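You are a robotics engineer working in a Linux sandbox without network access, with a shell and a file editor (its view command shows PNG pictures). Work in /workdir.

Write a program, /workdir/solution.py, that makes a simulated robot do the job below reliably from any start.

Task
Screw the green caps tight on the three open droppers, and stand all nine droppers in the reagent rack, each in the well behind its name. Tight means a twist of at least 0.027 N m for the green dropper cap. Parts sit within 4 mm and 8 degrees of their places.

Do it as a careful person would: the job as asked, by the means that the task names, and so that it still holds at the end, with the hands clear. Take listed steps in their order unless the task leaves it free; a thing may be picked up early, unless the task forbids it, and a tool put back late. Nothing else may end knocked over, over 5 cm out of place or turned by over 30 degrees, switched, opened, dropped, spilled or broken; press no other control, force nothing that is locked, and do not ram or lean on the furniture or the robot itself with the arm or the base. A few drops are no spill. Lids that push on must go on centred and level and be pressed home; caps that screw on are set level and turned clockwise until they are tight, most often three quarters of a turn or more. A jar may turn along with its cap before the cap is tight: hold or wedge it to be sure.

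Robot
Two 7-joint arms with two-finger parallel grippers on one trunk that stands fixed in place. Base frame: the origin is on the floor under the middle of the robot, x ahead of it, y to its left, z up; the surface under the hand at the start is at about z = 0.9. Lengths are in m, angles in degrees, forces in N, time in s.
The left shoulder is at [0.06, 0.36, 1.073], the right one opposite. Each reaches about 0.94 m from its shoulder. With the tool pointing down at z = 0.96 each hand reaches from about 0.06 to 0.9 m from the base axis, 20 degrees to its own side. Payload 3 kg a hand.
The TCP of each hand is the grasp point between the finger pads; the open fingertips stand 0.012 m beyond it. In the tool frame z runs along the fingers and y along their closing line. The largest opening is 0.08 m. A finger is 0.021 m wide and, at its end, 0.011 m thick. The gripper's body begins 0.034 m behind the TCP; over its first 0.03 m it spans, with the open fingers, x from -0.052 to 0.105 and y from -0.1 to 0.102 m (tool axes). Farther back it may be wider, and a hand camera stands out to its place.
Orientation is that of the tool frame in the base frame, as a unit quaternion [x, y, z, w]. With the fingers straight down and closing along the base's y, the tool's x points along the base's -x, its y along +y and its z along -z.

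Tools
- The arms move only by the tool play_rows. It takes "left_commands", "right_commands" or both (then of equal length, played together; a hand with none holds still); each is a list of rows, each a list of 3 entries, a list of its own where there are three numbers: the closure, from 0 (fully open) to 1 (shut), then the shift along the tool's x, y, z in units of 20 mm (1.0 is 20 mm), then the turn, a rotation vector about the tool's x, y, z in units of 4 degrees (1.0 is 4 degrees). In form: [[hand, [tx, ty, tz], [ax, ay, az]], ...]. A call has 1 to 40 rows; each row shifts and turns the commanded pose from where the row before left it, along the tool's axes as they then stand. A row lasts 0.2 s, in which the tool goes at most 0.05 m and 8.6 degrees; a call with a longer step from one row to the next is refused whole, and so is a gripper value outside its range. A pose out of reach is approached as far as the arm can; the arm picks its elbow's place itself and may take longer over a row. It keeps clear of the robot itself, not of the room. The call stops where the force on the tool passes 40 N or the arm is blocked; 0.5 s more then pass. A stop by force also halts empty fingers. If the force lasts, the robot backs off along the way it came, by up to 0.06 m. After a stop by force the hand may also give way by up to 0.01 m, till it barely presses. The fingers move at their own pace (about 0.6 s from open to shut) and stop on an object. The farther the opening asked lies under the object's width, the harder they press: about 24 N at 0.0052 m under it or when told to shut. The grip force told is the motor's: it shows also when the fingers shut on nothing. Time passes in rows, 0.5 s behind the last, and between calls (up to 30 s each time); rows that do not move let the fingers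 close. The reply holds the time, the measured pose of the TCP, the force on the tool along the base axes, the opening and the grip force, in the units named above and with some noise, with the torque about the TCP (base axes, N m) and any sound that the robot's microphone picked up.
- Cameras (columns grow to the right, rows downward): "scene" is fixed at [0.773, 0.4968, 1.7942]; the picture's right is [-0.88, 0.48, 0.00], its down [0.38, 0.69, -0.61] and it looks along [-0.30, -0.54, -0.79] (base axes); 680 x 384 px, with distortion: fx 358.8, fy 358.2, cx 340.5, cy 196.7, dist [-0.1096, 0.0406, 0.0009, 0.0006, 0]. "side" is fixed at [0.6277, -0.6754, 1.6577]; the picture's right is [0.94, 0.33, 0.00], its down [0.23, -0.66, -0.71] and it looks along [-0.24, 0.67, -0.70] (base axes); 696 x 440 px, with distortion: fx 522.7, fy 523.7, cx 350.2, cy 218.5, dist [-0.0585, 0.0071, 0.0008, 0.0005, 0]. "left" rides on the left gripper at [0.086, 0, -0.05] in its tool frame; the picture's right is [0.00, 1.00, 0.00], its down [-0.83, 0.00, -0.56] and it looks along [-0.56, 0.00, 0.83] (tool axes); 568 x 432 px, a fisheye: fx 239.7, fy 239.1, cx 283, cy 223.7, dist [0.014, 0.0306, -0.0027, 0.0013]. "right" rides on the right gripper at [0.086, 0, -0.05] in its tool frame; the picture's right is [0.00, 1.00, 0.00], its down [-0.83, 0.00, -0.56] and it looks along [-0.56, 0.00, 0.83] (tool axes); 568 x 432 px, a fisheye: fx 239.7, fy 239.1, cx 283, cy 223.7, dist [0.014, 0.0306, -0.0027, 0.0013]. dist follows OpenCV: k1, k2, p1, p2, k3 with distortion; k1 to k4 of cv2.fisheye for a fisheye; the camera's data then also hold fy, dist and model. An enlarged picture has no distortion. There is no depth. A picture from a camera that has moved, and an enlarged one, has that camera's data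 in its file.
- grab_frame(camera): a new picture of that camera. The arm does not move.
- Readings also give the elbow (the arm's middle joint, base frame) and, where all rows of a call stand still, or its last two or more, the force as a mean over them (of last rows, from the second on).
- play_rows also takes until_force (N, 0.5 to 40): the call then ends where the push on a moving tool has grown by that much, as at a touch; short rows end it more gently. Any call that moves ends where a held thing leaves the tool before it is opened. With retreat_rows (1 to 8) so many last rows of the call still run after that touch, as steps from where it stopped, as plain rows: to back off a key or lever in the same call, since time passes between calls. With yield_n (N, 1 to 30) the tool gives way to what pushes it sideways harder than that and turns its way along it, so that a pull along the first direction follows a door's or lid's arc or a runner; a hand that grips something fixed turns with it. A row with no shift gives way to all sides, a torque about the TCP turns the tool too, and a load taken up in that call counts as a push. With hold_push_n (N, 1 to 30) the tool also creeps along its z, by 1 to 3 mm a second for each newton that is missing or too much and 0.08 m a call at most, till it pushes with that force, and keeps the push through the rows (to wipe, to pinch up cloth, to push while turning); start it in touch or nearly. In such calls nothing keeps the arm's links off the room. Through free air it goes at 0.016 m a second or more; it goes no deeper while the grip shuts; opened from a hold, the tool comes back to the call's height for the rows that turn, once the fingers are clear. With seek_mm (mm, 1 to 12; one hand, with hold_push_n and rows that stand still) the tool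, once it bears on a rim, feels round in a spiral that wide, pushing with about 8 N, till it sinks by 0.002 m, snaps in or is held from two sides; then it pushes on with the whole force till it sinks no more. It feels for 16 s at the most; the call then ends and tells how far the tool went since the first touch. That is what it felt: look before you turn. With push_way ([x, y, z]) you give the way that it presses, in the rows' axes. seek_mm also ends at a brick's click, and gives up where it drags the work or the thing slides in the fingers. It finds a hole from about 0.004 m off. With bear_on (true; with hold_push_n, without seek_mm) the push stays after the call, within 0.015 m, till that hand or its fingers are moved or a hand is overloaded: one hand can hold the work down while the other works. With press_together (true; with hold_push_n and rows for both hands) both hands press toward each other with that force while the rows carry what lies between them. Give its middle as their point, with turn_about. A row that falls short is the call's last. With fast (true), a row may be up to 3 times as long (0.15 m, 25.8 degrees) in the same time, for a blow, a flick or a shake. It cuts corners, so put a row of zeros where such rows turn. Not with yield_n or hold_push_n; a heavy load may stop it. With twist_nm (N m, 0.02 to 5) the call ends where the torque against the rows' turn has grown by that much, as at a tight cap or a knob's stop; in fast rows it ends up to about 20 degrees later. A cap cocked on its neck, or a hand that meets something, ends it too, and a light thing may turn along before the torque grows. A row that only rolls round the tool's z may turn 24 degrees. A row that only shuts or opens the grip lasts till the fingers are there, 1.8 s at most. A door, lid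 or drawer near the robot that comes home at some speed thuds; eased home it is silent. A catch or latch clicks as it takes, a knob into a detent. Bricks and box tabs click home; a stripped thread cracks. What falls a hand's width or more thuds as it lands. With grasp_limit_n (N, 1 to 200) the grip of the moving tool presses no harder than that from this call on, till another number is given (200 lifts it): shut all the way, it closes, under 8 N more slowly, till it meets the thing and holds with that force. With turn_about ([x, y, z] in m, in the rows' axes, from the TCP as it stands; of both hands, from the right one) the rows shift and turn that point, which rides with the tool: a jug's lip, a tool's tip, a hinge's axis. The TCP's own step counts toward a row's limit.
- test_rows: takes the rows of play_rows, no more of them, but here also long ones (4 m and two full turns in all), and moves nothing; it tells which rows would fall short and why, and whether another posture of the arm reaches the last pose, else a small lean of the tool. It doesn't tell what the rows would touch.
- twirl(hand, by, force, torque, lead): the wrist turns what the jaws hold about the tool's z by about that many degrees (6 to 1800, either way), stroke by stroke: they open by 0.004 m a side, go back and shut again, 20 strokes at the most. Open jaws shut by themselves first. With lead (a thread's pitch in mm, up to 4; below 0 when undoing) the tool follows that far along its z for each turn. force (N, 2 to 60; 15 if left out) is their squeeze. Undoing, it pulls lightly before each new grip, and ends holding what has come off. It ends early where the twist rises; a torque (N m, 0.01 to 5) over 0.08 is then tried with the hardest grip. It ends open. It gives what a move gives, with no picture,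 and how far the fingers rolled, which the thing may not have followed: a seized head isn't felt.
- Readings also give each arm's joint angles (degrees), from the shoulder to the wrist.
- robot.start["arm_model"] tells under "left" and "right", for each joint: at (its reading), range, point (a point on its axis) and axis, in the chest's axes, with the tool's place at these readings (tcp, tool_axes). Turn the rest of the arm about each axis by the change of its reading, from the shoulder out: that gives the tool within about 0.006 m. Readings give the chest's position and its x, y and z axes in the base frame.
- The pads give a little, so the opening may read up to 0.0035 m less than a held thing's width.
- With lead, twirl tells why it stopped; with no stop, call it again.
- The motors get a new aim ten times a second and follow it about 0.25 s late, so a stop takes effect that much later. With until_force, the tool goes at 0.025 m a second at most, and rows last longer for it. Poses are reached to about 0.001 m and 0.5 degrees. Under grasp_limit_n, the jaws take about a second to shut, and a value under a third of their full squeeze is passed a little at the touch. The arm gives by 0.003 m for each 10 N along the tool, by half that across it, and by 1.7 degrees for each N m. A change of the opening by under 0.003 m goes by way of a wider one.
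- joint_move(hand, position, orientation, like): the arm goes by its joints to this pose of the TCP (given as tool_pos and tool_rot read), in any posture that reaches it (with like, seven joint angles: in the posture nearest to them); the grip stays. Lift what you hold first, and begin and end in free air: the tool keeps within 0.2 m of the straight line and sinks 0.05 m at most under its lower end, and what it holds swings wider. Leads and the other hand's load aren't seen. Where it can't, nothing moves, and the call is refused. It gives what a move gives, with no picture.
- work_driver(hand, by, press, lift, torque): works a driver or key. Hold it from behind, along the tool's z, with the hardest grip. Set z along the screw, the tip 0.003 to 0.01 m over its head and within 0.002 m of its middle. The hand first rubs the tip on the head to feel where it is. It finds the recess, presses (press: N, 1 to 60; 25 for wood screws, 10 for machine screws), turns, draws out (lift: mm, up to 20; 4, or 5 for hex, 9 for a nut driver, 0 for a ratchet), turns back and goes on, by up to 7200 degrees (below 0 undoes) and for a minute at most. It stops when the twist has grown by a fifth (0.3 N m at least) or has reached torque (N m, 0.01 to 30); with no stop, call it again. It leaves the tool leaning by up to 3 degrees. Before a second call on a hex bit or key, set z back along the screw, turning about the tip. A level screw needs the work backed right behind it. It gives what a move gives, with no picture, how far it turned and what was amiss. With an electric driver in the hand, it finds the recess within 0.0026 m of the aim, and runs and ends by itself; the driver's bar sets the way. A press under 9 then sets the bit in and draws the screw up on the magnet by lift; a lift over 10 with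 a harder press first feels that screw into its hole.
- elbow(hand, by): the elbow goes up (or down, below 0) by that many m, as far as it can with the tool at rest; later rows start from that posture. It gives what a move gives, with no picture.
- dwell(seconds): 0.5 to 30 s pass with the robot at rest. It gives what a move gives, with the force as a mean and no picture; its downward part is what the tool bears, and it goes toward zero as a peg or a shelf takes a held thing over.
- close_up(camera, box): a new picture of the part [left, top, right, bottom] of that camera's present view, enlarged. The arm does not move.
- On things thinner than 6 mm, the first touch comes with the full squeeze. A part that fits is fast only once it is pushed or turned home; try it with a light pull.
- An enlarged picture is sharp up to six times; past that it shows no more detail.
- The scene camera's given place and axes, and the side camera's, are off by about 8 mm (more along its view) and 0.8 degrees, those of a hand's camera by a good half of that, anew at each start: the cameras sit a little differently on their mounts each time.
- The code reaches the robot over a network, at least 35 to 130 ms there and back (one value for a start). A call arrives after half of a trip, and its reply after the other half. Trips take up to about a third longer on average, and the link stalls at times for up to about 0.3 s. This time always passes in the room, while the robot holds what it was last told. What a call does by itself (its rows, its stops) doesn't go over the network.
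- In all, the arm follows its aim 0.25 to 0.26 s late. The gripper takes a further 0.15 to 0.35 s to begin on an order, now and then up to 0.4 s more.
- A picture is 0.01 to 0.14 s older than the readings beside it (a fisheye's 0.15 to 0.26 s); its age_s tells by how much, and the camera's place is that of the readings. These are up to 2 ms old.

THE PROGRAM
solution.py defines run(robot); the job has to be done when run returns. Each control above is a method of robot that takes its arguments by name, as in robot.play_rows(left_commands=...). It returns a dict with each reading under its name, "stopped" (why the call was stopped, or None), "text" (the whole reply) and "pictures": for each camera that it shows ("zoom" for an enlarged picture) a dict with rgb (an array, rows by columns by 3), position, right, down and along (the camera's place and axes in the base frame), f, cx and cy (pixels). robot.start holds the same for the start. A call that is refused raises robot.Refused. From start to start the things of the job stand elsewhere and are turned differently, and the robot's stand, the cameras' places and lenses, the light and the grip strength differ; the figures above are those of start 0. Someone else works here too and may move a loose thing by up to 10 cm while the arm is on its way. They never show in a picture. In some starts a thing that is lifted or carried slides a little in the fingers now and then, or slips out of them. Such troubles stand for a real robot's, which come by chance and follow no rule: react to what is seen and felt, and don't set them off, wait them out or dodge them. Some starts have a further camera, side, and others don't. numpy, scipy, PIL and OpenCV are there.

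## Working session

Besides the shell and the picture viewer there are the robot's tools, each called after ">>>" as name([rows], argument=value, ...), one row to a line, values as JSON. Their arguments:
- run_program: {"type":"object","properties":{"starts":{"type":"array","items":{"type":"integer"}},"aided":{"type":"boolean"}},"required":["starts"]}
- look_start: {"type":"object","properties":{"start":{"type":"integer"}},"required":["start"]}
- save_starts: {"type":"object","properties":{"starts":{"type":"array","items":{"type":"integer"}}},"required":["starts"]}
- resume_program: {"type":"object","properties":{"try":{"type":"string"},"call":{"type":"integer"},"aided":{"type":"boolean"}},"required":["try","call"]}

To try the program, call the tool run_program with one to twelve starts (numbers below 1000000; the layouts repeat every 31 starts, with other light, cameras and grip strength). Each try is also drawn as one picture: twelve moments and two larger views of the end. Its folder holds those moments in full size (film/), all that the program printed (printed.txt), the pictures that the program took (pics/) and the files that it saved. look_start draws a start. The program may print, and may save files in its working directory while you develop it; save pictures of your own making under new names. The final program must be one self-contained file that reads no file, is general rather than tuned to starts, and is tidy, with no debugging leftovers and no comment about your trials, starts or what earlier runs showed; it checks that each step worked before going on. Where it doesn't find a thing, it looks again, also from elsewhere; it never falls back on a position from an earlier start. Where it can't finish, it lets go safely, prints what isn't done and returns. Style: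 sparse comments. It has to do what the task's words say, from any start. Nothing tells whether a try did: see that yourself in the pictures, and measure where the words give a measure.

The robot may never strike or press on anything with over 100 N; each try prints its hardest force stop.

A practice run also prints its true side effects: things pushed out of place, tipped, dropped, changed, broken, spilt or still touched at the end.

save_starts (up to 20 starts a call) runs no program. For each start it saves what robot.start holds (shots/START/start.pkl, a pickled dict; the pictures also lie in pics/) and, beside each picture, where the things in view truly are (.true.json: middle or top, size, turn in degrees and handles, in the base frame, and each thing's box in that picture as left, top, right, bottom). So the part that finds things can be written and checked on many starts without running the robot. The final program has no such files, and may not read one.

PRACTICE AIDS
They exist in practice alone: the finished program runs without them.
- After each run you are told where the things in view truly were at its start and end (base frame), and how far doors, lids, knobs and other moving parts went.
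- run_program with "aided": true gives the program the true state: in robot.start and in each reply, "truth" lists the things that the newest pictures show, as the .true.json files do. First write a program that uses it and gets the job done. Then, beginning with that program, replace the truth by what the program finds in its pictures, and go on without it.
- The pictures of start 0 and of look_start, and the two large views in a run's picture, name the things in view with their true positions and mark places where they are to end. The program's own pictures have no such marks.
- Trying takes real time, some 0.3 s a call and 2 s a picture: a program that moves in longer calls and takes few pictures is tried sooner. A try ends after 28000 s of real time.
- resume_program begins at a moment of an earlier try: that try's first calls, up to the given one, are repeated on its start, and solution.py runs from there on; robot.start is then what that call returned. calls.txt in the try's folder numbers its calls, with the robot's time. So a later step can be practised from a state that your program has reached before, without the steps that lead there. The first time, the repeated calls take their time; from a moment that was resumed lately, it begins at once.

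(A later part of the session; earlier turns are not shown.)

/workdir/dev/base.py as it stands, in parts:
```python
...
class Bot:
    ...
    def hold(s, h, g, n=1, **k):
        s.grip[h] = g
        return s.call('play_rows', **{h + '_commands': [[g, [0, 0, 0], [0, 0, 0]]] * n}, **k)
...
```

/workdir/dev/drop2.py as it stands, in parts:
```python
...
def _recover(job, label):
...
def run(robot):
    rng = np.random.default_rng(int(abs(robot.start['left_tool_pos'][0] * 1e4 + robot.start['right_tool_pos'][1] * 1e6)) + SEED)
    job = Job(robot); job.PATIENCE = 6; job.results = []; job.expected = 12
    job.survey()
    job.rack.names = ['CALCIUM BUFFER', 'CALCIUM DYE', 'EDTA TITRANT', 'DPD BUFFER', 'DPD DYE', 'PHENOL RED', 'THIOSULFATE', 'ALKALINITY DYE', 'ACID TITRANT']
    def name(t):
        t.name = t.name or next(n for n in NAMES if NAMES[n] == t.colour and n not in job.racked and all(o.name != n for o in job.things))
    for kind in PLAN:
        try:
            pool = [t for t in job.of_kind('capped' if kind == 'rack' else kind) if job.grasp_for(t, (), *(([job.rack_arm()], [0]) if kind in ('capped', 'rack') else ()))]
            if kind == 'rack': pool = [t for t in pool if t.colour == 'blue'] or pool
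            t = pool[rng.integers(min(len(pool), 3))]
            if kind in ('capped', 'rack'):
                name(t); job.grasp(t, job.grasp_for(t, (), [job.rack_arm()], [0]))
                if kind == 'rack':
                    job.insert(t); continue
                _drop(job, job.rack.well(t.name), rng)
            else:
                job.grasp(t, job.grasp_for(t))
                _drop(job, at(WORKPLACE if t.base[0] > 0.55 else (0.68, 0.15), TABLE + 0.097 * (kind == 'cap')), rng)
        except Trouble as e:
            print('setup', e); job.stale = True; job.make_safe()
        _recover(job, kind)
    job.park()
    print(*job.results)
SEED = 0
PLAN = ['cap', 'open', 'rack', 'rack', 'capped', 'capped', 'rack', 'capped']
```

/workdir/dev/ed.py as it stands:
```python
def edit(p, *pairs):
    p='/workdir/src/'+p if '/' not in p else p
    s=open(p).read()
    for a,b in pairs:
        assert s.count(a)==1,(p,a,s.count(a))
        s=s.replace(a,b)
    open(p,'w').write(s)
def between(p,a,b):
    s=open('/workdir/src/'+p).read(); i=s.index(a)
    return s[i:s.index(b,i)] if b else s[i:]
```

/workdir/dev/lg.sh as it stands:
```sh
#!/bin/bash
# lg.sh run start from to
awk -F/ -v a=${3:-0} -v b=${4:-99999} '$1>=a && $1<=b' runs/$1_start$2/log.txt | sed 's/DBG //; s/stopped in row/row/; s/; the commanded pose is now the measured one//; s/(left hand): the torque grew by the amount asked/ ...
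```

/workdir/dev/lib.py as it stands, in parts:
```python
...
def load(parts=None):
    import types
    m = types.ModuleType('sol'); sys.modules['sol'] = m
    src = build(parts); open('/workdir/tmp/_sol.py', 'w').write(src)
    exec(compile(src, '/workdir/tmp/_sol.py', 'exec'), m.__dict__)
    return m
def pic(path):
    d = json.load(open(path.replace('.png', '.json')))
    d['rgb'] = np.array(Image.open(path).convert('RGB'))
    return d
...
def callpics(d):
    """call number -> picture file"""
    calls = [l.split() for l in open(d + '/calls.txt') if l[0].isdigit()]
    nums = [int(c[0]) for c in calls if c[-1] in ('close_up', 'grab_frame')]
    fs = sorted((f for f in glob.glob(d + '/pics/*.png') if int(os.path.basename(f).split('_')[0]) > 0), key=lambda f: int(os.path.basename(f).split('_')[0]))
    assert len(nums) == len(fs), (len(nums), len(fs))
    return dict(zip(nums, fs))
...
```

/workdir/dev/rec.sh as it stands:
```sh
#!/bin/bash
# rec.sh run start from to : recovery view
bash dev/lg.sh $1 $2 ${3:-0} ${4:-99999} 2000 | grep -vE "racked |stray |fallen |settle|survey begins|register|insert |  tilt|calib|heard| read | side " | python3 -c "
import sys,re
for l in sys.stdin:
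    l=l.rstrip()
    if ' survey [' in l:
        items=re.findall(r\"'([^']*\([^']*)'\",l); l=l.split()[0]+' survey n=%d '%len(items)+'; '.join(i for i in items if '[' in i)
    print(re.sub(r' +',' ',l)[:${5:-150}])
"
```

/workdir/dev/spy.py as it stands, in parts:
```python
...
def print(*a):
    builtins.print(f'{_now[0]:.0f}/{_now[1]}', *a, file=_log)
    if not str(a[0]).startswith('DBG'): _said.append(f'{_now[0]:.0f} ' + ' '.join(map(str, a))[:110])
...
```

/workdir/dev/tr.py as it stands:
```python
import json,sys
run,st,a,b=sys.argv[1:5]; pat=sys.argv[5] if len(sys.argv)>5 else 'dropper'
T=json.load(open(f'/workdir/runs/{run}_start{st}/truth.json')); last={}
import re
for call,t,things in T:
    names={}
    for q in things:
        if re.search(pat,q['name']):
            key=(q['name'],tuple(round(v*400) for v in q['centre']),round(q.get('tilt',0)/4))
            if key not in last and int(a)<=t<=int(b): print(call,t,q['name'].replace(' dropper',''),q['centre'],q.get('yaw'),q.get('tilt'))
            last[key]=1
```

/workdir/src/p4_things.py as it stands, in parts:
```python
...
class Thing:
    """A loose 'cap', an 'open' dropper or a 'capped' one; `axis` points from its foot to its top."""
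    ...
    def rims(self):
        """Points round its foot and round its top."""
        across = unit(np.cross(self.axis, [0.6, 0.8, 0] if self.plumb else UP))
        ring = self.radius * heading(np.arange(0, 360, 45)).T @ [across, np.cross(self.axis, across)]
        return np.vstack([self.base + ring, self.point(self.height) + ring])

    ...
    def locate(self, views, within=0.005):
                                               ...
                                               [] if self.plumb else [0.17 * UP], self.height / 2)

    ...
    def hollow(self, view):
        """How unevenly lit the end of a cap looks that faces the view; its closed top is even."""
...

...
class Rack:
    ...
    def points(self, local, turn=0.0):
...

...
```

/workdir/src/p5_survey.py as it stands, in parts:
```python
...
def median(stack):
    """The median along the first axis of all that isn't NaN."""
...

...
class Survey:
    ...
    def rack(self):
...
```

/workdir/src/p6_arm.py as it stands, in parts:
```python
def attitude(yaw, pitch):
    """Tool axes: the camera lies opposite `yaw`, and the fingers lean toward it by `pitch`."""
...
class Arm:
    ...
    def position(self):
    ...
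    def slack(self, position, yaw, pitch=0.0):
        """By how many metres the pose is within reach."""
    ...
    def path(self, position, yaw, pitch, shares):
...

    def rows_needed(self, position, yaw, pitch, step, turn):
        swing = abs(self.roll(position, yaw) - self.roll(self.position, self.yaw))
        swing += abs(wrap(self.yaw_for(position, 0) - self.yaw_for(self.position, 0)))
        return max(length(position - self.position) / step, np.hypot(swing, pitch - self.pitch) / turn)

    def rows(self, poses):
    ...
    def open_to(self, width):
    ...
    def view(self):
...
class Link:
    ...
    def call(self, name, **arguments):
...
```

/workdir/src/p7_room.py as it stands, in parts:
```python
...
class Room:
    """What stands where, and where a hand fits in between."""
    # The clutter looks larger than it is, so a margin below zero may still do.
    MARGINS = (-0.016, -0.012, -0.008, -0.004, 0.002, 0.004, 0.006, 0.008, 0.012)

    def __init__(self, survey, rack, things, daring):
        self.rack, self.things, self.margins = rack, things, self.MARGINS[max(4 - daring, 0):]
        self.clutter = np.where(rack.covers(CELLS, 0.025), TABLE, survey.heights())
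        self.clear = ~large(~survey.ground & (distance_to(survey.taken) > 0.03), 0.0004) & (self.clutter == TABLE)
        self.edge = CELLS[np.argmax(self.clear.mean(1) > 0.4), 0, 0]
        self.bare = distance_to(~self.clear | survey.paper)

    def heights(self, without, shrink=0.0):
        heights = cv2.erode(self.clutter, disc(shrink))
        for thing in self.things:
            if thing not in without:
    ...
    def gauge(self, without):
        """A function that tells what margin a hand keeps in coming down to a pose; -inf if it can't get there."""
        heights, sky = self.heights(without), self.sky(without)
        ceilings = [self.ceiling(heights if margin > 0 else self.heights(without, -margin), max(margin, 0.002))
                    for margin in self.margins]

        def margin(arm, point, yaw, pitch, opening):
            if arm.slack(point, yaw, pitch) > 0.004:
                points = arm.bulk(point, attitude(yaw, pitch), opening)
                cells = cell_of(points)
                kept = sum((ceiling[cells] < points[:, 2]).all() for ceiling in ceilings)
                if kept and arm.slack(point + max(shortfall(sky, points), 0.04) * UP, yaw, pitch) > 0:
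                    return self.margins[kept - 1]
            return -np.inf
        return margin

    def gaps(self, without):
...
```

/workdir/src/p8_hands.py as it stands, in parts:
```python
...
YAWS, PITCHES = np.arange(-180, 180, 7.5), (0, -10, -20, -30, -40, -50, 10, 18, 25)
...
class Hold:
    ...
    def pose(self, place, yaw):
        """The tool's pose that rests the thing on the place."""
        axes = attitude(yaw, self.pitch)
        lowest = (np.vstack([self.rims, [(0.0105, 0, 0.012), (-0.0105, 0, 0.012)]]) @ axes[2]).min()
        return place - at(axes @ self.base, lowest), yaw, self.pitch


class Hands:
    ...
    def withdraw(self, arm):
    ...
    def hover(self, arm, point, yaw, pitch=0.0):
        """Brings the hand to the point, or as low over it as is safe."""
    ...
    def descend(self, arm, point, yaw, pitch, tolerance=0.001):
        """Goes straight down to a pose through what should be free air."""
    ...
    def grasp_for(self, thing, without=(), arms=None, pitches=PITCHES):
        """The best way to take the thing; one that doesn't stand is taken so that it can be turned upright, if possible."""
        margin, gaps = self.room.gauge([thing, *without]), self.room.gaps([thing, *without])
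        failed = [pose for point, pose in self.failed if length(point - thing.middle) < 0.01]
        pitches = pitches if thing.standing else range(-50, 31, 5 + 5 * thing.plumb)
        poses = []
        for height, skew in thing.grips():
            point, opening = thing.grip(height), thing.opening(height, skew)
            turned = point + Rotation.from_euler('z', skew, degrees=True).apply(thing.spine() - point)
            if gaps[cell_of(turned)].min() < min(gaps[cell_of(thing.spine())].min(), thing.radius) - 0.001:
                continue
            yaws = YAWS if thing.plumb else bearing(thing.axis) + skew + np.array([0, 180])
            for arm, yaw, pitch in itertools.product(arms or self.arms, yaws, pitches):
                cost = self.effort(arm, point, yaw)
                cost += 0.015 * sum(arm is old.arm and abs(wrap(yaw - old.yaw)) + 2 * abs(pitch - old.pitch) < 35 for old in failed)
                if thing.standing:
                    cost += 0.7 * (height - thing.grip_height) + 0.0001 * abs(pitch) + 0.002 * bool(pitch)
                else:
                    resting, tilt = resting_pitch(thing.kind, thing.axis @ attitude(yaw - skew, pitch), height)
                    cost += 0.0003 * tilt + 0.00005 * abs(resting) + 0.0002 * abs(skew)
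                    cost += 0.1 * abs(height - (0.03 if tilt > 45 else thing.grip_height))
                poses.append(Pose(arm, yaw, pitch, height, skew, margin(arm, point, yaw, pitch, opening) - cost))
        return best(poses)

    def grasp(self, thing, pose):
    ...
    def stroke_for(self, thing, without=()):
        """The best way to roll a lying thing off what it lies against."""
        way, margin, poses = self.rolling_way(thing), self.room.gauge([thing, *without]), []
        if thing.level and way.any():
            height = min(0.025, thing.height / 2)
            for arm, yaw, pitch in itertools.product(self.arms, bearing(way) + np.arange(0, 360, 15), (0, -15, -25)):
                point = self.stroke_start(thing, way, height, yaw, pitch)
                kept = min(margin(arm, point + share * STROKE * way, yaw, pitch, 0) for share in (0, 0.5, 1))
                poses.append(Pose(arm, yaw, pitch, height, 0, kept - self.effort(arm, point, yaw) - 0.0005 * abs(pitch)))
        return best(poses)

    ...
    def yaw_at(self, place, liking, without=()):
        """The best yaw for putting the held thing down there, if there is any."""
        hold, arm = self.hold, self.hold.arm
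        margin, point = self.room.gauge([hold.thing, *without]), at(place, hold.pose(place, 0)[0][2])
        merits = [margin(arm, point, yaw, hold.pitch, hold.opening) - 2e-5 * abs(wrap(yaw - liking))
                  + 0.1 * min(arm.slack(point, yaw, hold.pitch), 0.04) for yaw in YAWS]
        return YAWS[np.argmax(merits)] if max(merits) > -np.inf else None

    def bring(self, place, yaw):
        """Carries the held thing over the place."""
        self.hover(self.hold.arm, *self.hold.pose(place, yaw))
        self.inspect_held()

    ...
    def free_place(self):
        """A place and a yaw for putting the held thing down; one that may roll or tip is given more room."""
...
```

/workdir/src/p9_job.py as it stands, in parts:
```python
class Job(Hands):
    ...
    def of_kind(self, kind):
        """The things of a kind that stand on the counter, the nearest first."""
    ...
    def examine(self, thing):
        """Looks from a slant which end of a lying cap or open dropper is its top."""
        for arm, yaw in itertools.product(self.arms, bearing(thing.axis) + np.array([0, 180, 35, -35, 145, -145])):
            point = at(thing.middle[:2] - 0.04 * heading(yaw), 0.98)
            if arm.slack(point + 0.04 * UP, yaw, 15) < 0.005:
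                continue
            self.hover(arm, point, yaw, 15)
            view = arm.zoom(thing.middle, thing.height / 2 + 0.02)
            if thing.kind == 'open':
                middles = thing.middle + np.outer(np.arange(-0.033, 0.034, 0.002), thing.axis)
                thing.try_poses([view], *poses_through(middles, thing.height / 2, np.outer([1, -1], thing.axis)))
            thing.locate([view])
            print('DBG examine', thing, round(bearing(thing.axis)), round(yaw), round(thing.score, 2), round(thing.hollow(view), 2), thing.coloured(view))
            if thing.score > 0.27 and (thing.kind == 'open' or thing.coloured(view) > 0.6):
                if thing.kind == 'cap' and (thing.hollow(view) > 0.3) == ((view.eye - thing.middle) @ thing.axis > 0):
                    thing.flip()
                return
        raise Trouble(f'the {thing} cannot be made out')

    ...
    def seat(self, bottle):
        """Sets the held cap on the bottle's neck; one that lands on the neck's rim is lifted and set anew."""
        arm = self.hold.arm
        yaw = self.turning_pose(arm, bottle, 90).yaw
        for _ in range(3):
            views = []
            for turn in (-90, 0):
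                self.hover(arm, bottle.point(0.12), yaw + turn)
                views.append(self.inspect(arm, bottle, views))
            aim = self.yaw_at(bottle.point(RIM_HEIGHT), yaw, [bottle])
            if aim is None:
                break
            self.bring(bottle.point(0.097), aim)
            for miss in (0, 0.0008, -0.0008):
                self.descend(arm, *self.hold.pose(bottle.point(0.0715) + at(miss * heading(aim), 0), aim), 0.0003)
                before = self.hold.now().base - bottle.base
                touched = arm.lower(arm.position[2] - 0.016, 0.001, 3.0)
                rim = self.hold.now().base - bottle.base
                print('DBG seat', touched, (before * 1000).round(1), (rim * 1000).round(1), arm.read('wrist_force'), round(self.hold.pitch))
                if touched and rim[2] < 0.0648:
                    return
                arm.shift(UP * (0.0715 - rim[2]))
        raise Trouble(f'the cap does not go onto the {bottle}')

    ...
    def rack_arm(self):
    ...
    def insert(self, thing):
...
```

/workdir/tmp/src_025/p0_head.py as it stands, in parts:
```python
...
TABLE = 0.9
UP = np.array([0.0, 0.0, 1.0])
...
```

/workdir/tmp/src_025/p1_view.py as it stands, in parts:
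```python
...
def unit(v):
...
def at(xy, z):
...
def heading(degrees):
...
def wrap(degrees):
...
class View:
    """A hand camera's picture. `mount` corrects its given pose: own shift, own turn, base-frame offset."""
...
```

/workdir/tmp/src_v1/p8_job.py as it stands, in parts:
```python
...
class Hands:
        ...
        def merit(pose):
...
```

View /workdir/tmp/a.png

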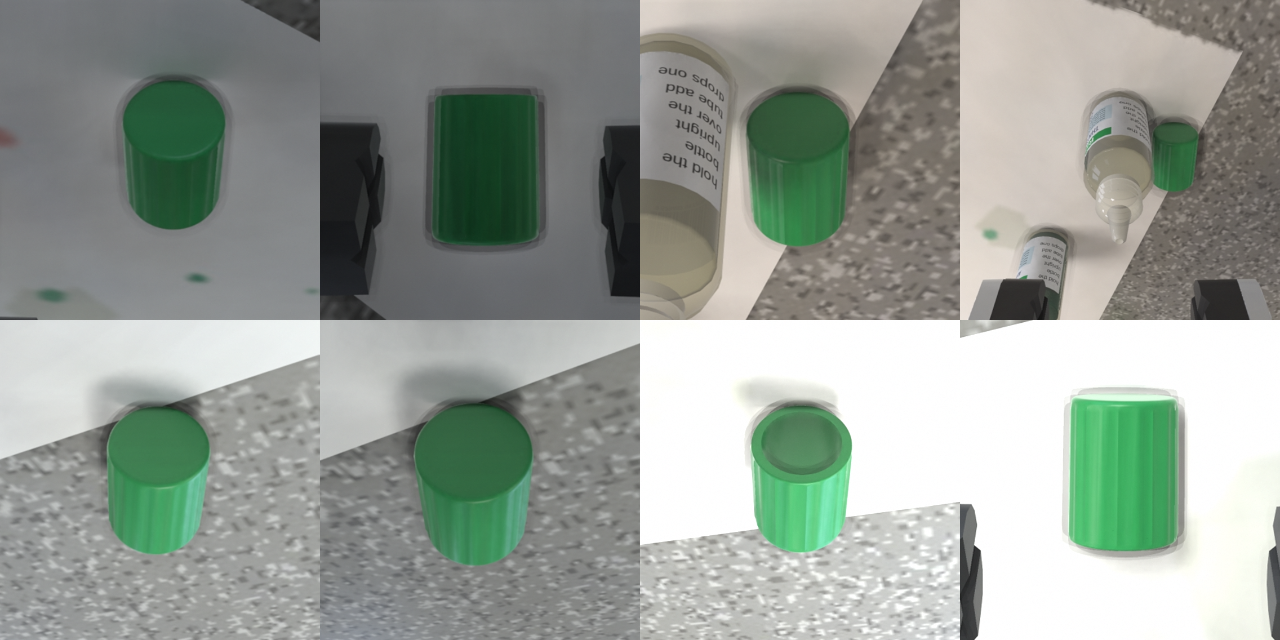

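```bash
cd /workdir; export MALLOC_TRIM_THRESHOLD_=2000000000 MALLOC_MMAP_THRESHOLD_=2000000000; cat dev/e12.py | head -20; grep -h "" runs/*/printed.txt 2>/dev/null | grep -i -m4 "fall short\|falls short"; cat > dev/t55.py <<'E'
import sys,re; sys.path.insert(0,'/workdir/dev')
from lib import *
S=load(); S.print=lambda *a:None
def ring(t,view):
    rim=t.rims().reshape(2,-1,3)[int((view.eye-t.middle)@t.axis>0)]
    tones=t.tones(view,rim.mean(0)+np.multiply.outer(np.arange(0.6,0.91,0.05),rim-rim.mean(0)))
    return np.median(np.ptp(tones,axis=0).max(-1)), np.ptp(np.percentile(tones,(10,90),axis=(0,1)),axis=0).max()
for d in sorted(glob.glob('runs/026_*'))+sorted(glob.glob('runs/025_*'))[:7]:
    P=callpics(d); M=pickle.load(open(d+'/mount.pkl','rb')); ax=S.UP; out=[]
    for l in open(d+'/log.txt'):
        m=re.search(r'grasp green cap.*\[(.*)\] \[',l)
        if m: ax=S.unit(np.array(m.group(1).split(),float))
        m=re.search(r'(examine|inspect) green cap at \((.*), (.*?)\) (\S+)',l)
        if m and (m.group(1)=='examine' or abs(ax[2])>0.9):
            c=int(l.split()[0].split('/')[1]); p=pic(P[c]); a=S.at(S.heading(float(m.group(4))),0) if m.group(1)=='examine' else ax
            best=None
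            for h in M:
                v=S.View(p,M[h]); t=S.Thing('cap','green',np.array([float(m.group(2)),float(m.group(3)),0.9135 if abs(a[2])>0.9 else 0.9106])-0.0135*a,a); t.locate([v],0.003)
                if best is None or t.score>best[0].score: best=t,v
            t,v=best; out.append(f"{'L' if abs(a[2])<0.5 else 'U' if a[2]>0 else 'DOWN'} {t.hollow(v):.2f}/{ring(t,v)[0]:.2f}/{ring(t,v)[1]:.2f}")
    print(d[5:],*out[:7],sep=' | ')
E
python3 dev/t55.py
```

```text
def run(robot):
    link = Link(robot)
    link.move({a: a.parking for a in link.arms})
    for arm in link.arms:
        link.move({arm: (np.array([0.5, 0.0, 1.05]), 0, 0)})
        def ok(p, yaw, pitch=0):
            n = int(min(arm.rows_needed(p, yaw, pitch, 0.03, 8) + 2, 38))
            r = robot.test_rows(**{arm.hand + '_commands': arm.rows(arm.path(p, yaw, pitch, np.arange(1, n + 1) / n))})
            return r['text']
        if arm.side < 0:
            print(ok(np.array([0.398, 0.2, 0.99]), 90)[:330]); print(ok(np.array([0.46, 0.1, 0.99]), 0)[:150])
        good = ok(np.array([0.5, 0.0, 1.0]), 0)[:12]
        for x in (0.3, 0.36, 0.42, 0.48):
            line = []
            for roll in (-130, 0, 130):
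                last = None
                for y in np.arange(-0.03, 0.36, 0.03):
                    p = np.array([x, -y * arm.side, 0.98])
                    if 'short' in ok(p, arm.yaw_for(p, roll - 45 * arm.side)).replace('no row falls short', ''): break
                    last = y
right hand would fall short: row 1, 2 (row 1: the arm is stretched; short by 0.02 m and 0.0 degrees; no clear posture reaches the last pose from here; it does with the tool turned by [24.0, -18.0, -1.0] degrees about the base axes)
026_start13 | U 0.01/0.04/0.04
026_start26 | U 0.03/0.14/0.13 | L 0.05/0.05/0.08
026_start31 | U 0.02/0.05/0.03 | L 0.07/0.06/0.11
026_start45 | U 0.02/0.04/0.03
026_start5 | U 0.04/0.09/0.08 | L 0.05/0.11/0.12
026_start54 | U 0.02/0.05/0.04 | L 0.21/0.26/0.29 | DOWN 0.89/0.98/1.46 | DOWN 0.97/1.01/1.11 | DOWN 1.13/0.95/1.40 | DOWN 0.93/1.08/1.18 | DOWN 0.95/1.07/1.18
025_start31 | U 0.06/0.08/0.07 | U 0.05/0.11/0.07 | U 0.05/0.06/0.10
025_start33 | U 0.04/0.10/0.07 | U 0.03/0.08/0.07 | U 0.02/0.05/0.05
025_start35 | U 0.07/0.10/0.11 | U 0.03/0.11/0.09 | U 0.05/0.06/0.14
025_start37 | U 0.05/0.07/0.08 | U 0.04/0.11/0.12 | U 0.03/0.05/0.06
025_start39 | U 0.01/0.06/0.05 | U 0.04/0.08/0.05 | U 0.03/0.12/0.09
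025_start41 | U 0.11/0.08/0.14 | U 0.06/0.10/0.11 | U 0.03/0.06/0.08
025_start43 | U 0.02/0.08/0.13 | U 0.03/0.14/0.19 | U 0.02/0.05/0.05 | U 0.03/0.05/0.08
```

```bash
cd /workdir; python3 - <<'E'
import sys; sys.path.insert(0,'dev')
from ed import *
edit('p9_job.py',("(thing.hollow(view) > 0.3)","(thing.hollow(view) > 0.15)"))
edit('p7_room.py',
("""    # The clutter looks larger than it is, so a margin below zero may still do.
    MARGINS = (-0.016, -0.012, -0.008, -0.004, 0.002, 0.004, 0.006, 0.008, 0.012)

    def __init__(self, survey, rack, things, daring):
        self.rack, self.things, self.margins = rack, things, self.MARGINS[max(4 - daring, 0):]
""","""    # Margins and their merits. The clutter looks larger than it is, so a margin below zero may still do.
    MARGINS = ((-0.016, -0.09), (-0.012, -0.08), (-0.008, -0.07), (-0.004, -0.06),
               (0.002, -0.025), (0.004, -0.005), (0.006, 0.004), (0.008, 0.008), (0.012, 0.012))

    def __init__(self, survey, rack, things, daring):
        self.rack, self.things = rack, things
        self.margins, self.merits = zip(*self.MARGINS[max(4 - daring, 0):])
"""),
("A function that tells what margin a hand keeps in coming down to a pose; -inf if it can't get there.","A function that rates the margin which a hand keeps in coming down to a pose; -inf if it can't get there."),
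("return self.margins[kept - 1]","return self.merits[kept - 1]"),
("        def margin(arm,","        def merit(arm,"),("        return margin\n","        return merit\n"))
edit('p6_arm.py',
("""    def rows_needed(""","""    def reaches(self, position, yaw, pitch):
        \"\"\"Asks the robot whether the joints allow coming down to the pose.\"\"\"
        poses = [*self.path(position + 0.1 * UP, yaw, pitch, np.arange(1, 31) / 30), (position, attitude(yaw, pitch))]
        reply = self.link.call('test_rows', **{self.hand + '_commands': self.rows(poses)})
        print('DBG reaches', position.round(3), yaw, round(pitch), reply['text'][:230].replace('\\n', ' '))
        return 'would fall short' not in reply['text']

    def rows_needed("""))
edit('p8_hands.py',
("        return place - at(axes @ self.base, lowest), yaw, self.pitch\n",
"""        foot = self.base + (self.tilt > 45) * self.thing.height / 2 * self.axis
        return place - at(axes @ foot, lowest), yaw, self.pitch
"""),
(between('p8_hands.py',"        hold, arm = self.hold, self.hold.arm\n","    def bring("),
"""        hold, arm = self.hold, self.hold.arm
        room, poses = self.room.gauge([hold.thing, *without]), [hold.pose(place + 0.002 * UP, yaw) for yaw in YAWS]
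        costs = [2e-5 * abs(wrap(yaw - liking)) - room(arm, *pose, hold.opening) - 0.1 * min(arm.slack(*pose), 0.04)
                 for yaw, pose in zip(YAWS, poses)]
        return next((YAWS[k] for k in np.argsort(costs)
                     if costs[k] < np.inf and (abs(hold.pitch) < 31 or arm.reaches(*poses[k]))), None)

"""),
("margin, gaps = self.room.gauge","room, gaps = self.room.gauge"),
("margin(arm, point, yaw, pitch, opening) - cost","room(arm, point, yaw, pitch, opening) - cost"),
("way, margin, poses =","way, room, poses ="),
("kept = min(margin(arm,","merit = min(room(arm,"),("height, 0, kept -","height, 0, merit -"),
("""        arm = self.hold.arm
        place, yaw = self.free_place()
""","""        arm = self.hold.arm
        self.withdraw(arm)
        place, yaw = self.free_place()
"""))
edit('dev/drop2.py',
("""            pool = [t for t in job.of_kind('capped' if kind == 'rack' else kind) if job.grasp_for(t, (), *(([job.rack_arm()], [0]) if kind in ('capped', 'rack') else ()))]
""","""            base = {'rack': 'capped', 'wall': 'capped', 'wal2': 'capped', 'flip': 'cap'}.get(kind, kind)
            pool = [t for t in job.of_kind(base) if job.grasp_for(t, (), *(([job.rack_arm()], [0]) if base == 'capped' else ()))]
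            if not pool: continue
            if kind in ('wall', 'wal2'):
                t = pool[0]; arm = job.rack_arm(); job.grasp(t, job.grasp_for(t, (), [arm], [0]))
                job.hold.pitch = -38; room = job.room.gauge([t])
                opts = [job.hold.pose(at(job.rack.points(np.array([0.066 + 0.0155, y])), TABLE + 0.002), job.rack.angle + s) for y in rng.permutation(np.arange(-0.12, 0.13, 0.01)) for s in (90, -90)]
                pose = next(p for p in opts if room(arm, *p, 0.03) > -0.03 and abs(p[0][1] - job.rack.centre[1]) < 0.1)
                job.hover(arm, *pose); job.descend(arm, *pose); job.hold = None; arm.open_to(0.03); t.axis = at(-heading(pose[1]), 0); t.base = at(t.base, 0.9135); t.tight = True
                print('DBG INJECTED wall', t); job.stale = True
                if kind == 'wal2':
                    for o in [o for o in job.of_kind('capped') if o.colour == 'blue' and job.grasp_for(o, (), [arm], [0])]:
                        name(o); job.grasp(o, job.grasp_for(o, (), [arm], [0])); job.insert(o)
                _recover(job, kind); continue
            if kind == 'flip':
                hollow = Thing.hollow
                def wrong(self, view):
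                    if view.fisheye is not None: return hollow(self, view)
                    Thing.hollow = hollow
                    return 0.3 - hollow(self, view)
                Thing.hollow = wrong
"""),
("SEED = 0","SEED = 1"),
("PLAN = ['cap', 'open', 'rack', 'rack', 'capped', 'capped', 'rack', 'capped']","PLAN = ['wal2', 'flip']"))
E
python3 dev/mk.py all dev/drop2.py dev/spy.py
```

```text
(no output)
```

>>> run_program(starts=[5,45], aided=true)

```text
start 5: the program ran to its end; ended at 828 s after 408 calls; force stops 0; side effects: none; picture: runs/027_start5/film.png
truly, at the start (base frame, m): thiosulfate dropper middle [0.525, 0.346, 0.94], turned -80.0 degrees; alkalinity dye dropper middle [0.668, 0.177, 0.941], turned 2.0 degrees; acid titrant dropper middle [0.641, 0.099, 0.941], turned -83.0 degrees; dpd buffer dropper middle [0.664, -0.067, 0.94], turned 3.0 degrees; dpd dye dropper middle [0.569, -0.221, 0.94], turned -125.0 degrees; phenol red dropper middle [0.659, 0.0, 0.94], turned -114.0 degrees; calcium buffer dropper middle [0.779, -0.043, 0.94], turned -73.0 degrees; calcium dye dropper middle [0.633, -0.202, 0.94], turned -120.0 degrees; edta titrant dropper middle [0.649, -0.256, 0.94], turned -169.0 degrees; green dropper cap middle [0.828, 0.191, 0.913], turned 144.0 degrees; green dropper cap middle [0.78, 0.13, 0.913], turned -91.0 degrees; green dropper cap middle [0.761, 0.018, 0.913], turned -59.0 degrees; yellow dropper cap middle [0.569, -0.221, 0.971], turned -125.0 degrees; blue dropper cap middle [0.633, -0.202, 0.971], turned -120.0 degrees; blue dropper cap middle [0.649, -0.256, 0.971], turned -169.0 degrees; photometer vial middle [0.54, -0.27, 0.936], turned -90.0 degrees
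truly, at the end (base frame, m): thiosulfate dropper middle [0.525, 0.346, 0.94], turned -80.0 degrees; alkalinity dye dropper middle [0.668, 0.177, 0.941], turned 2.0 degrees; acid titrant dropper middle [0.641, 0.099, 0.941], turned -83.0 degrees; dpd buffer dropper middle [0.664, -0.067, 0.94], turned 3.0 degrees; dpd dye dropper middle [0.442, 0.034, 0.94], turned 26.0 degrees; phenol red dropper middle [0.659, 0.0, 0.94], turned -114.0 degrees; calcium buffer dropper middle [0.779, -0.043, 0.94], turned -73.0 degrees; calcium dye dropper middle [0.409, -0.146, 0.947], turned 158.0 degrees; edta titrant dropper middle [0.459, 0.14, 0.94], turned -41.0 degrees; green dropper cap middle [0.828, 0.191, 0.913], turned 144.0 degrees; green dropper cap middle [0.78, 0.13, 0.913], turned -91.0 degrees; green dropper cap middle [0.563, 0.098, 0.914], turned -58.0 degrees; sample cup middle [0.53, 0.6, 0.939], turned -90.0 degrees; pool sample bottle cap middle [0.67, 0.58, 1.023], turned -84.0 degrees; spare paper towel middle [0.34, -0.73, 0.9]; pH comparator middle [0.572, 0.444, 0.947], turned -82.0 degrees
truly, parts that move: zero button slides from 0 (shut) to 3 (open) mm: -0 at the start, -0 to -0 on the way, -0 at the end; power button slides from 0 (shut) to 3 (open) mm: -0 at the start, -0 to -0 on the way, -0 at the end; photometer lid turns from 0 (shut) to 88 (open) degrees: 0 at the start, 0 to 0 on the way, 0 at the end; read button slides from 0 (shut) to 3 (open) mm: -0 at the start, -0 to -0 on the way, -0 at the end
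828 wal26 flip1 | real 1543 cpu 371

start 45: the program ran to its end; ended at 880 s after 455 calls; force stops 0; side effects: none; picture: runs/027_start45/film.png
truly, at the start (base frame, m): thiosulfate dropper middle [0.568, 0.447, 0.94], turned -93.0 degrees; alkalinity dye dropper middle [0.702, 0.28, 0.941], turned -70.0 degrees; acid titrant dropper middle [0.69, 0.2, 0.941], turned -85.0 degrees; dpd buffer dropper middle [0.754, -0.003, 0.94], turned -110.0 degrees; dpd dye dropper middle [0.655, -0.071, 0.94], turned -92.0 degrees; phenol red dropper middle [0.699, 0.081, 0.94], turned -78.0 degrees; calcium buffer dropper middle [0.766, 0.057, 0.94], turned -82.0 degrees; calcium dye dropper middle [0.704, 0.018, 0.94], turned -78.0 degrees; edta titrant dropper middle [0.674, -0.147, 0.94], turned -83.0 degrees; green dropper cap middle [0.861, 0.33, 0.913], turned -169.0 degrees; green dropper cap middle [0.801, 0.256, 0.913], turned -69.0 degrees; green dropper cap middle [0.76, 0.101, 0.913], turned 87.0 degrees; yellow dropper cap middle [0.655, -0.071, 0.971], turned -92.0 degrees; chlorine comparator middle [0.578, 0.054, 0.947], turned -96.0 degrees; photometer vial middle [0.59, -0.17, 0.936], turned -90.0 degrees; blue dropper cap middle [0.674, -0.147, 0.971], turned -83.0 degrees
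truly, at the end (base frame, m): thiosulfate dropper middle [0.568, 0.447, 0.94], turned -93.0 degrees; alkalinity dye dropper middle [0.702, 0.28, 0.941], turned -70.0 degrees; acid titrant dropper middle [0.69, 0.2, 0.941], turned -85.0 degrees; dpd buffer dropper middle [0.754, -0.003, 0.94], turned -110.0 degrees; dpd dye dropper middle [0.476, 0.239, 0.94], turned -171.0 degrees; phenol red dropper middle [0.699, 0.081, 0.94], turned -78.0 degrees; calcium buffer dropper middle [0.766, 0.057, 0.94], turned -82.0 degrees; calcium dye dropper middle [0.462, 0.14, 0.94], turned 19.0 degrees; edta titrant dropper middle [0.46, -0.045, 0.947], turned -158.0 degrees; green dropper cap middle [0.712, 0.256, 0.914], turned -154.0 degrees; green dropper cap middle [0.801, 0.256, 0.913], turned -69.0 degrees; green dropper cap middle [0.76, 0.101, 0.913], turned 87.0 degrees; spare paper towel middle [0.39, -0.63, 0.9]; pH comparator middle [0.622, 0.544, 0.947], turned -82.0 degrees; sample cup middle [0.58, 0.7, 0.939], turned -90.0 degrees; tablet tub middle [0.61, -0.68, 0.93], turned -90.0 degrees
truly, parts that move: read button slides from 0 (shut) to 3 (open) mm: -0 at the start, -0 to -0 on the way, -0 at the end; power button slides from 0 (shut) to 3 (open) mm: -0 at the start, -0 to -0 on the way, -0 at the end; photometer lid turns from 0 (shut) to 88 (open) degrees: 0 at the start, 0 to 0 on the way, 0 at the end; zero button slides from 0 (shut) to 3 (open) mm: -0 at the start, -0 to -0 on the way, -0 at the end
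880 wal27 flip1 | real 1813 cpu 523
```

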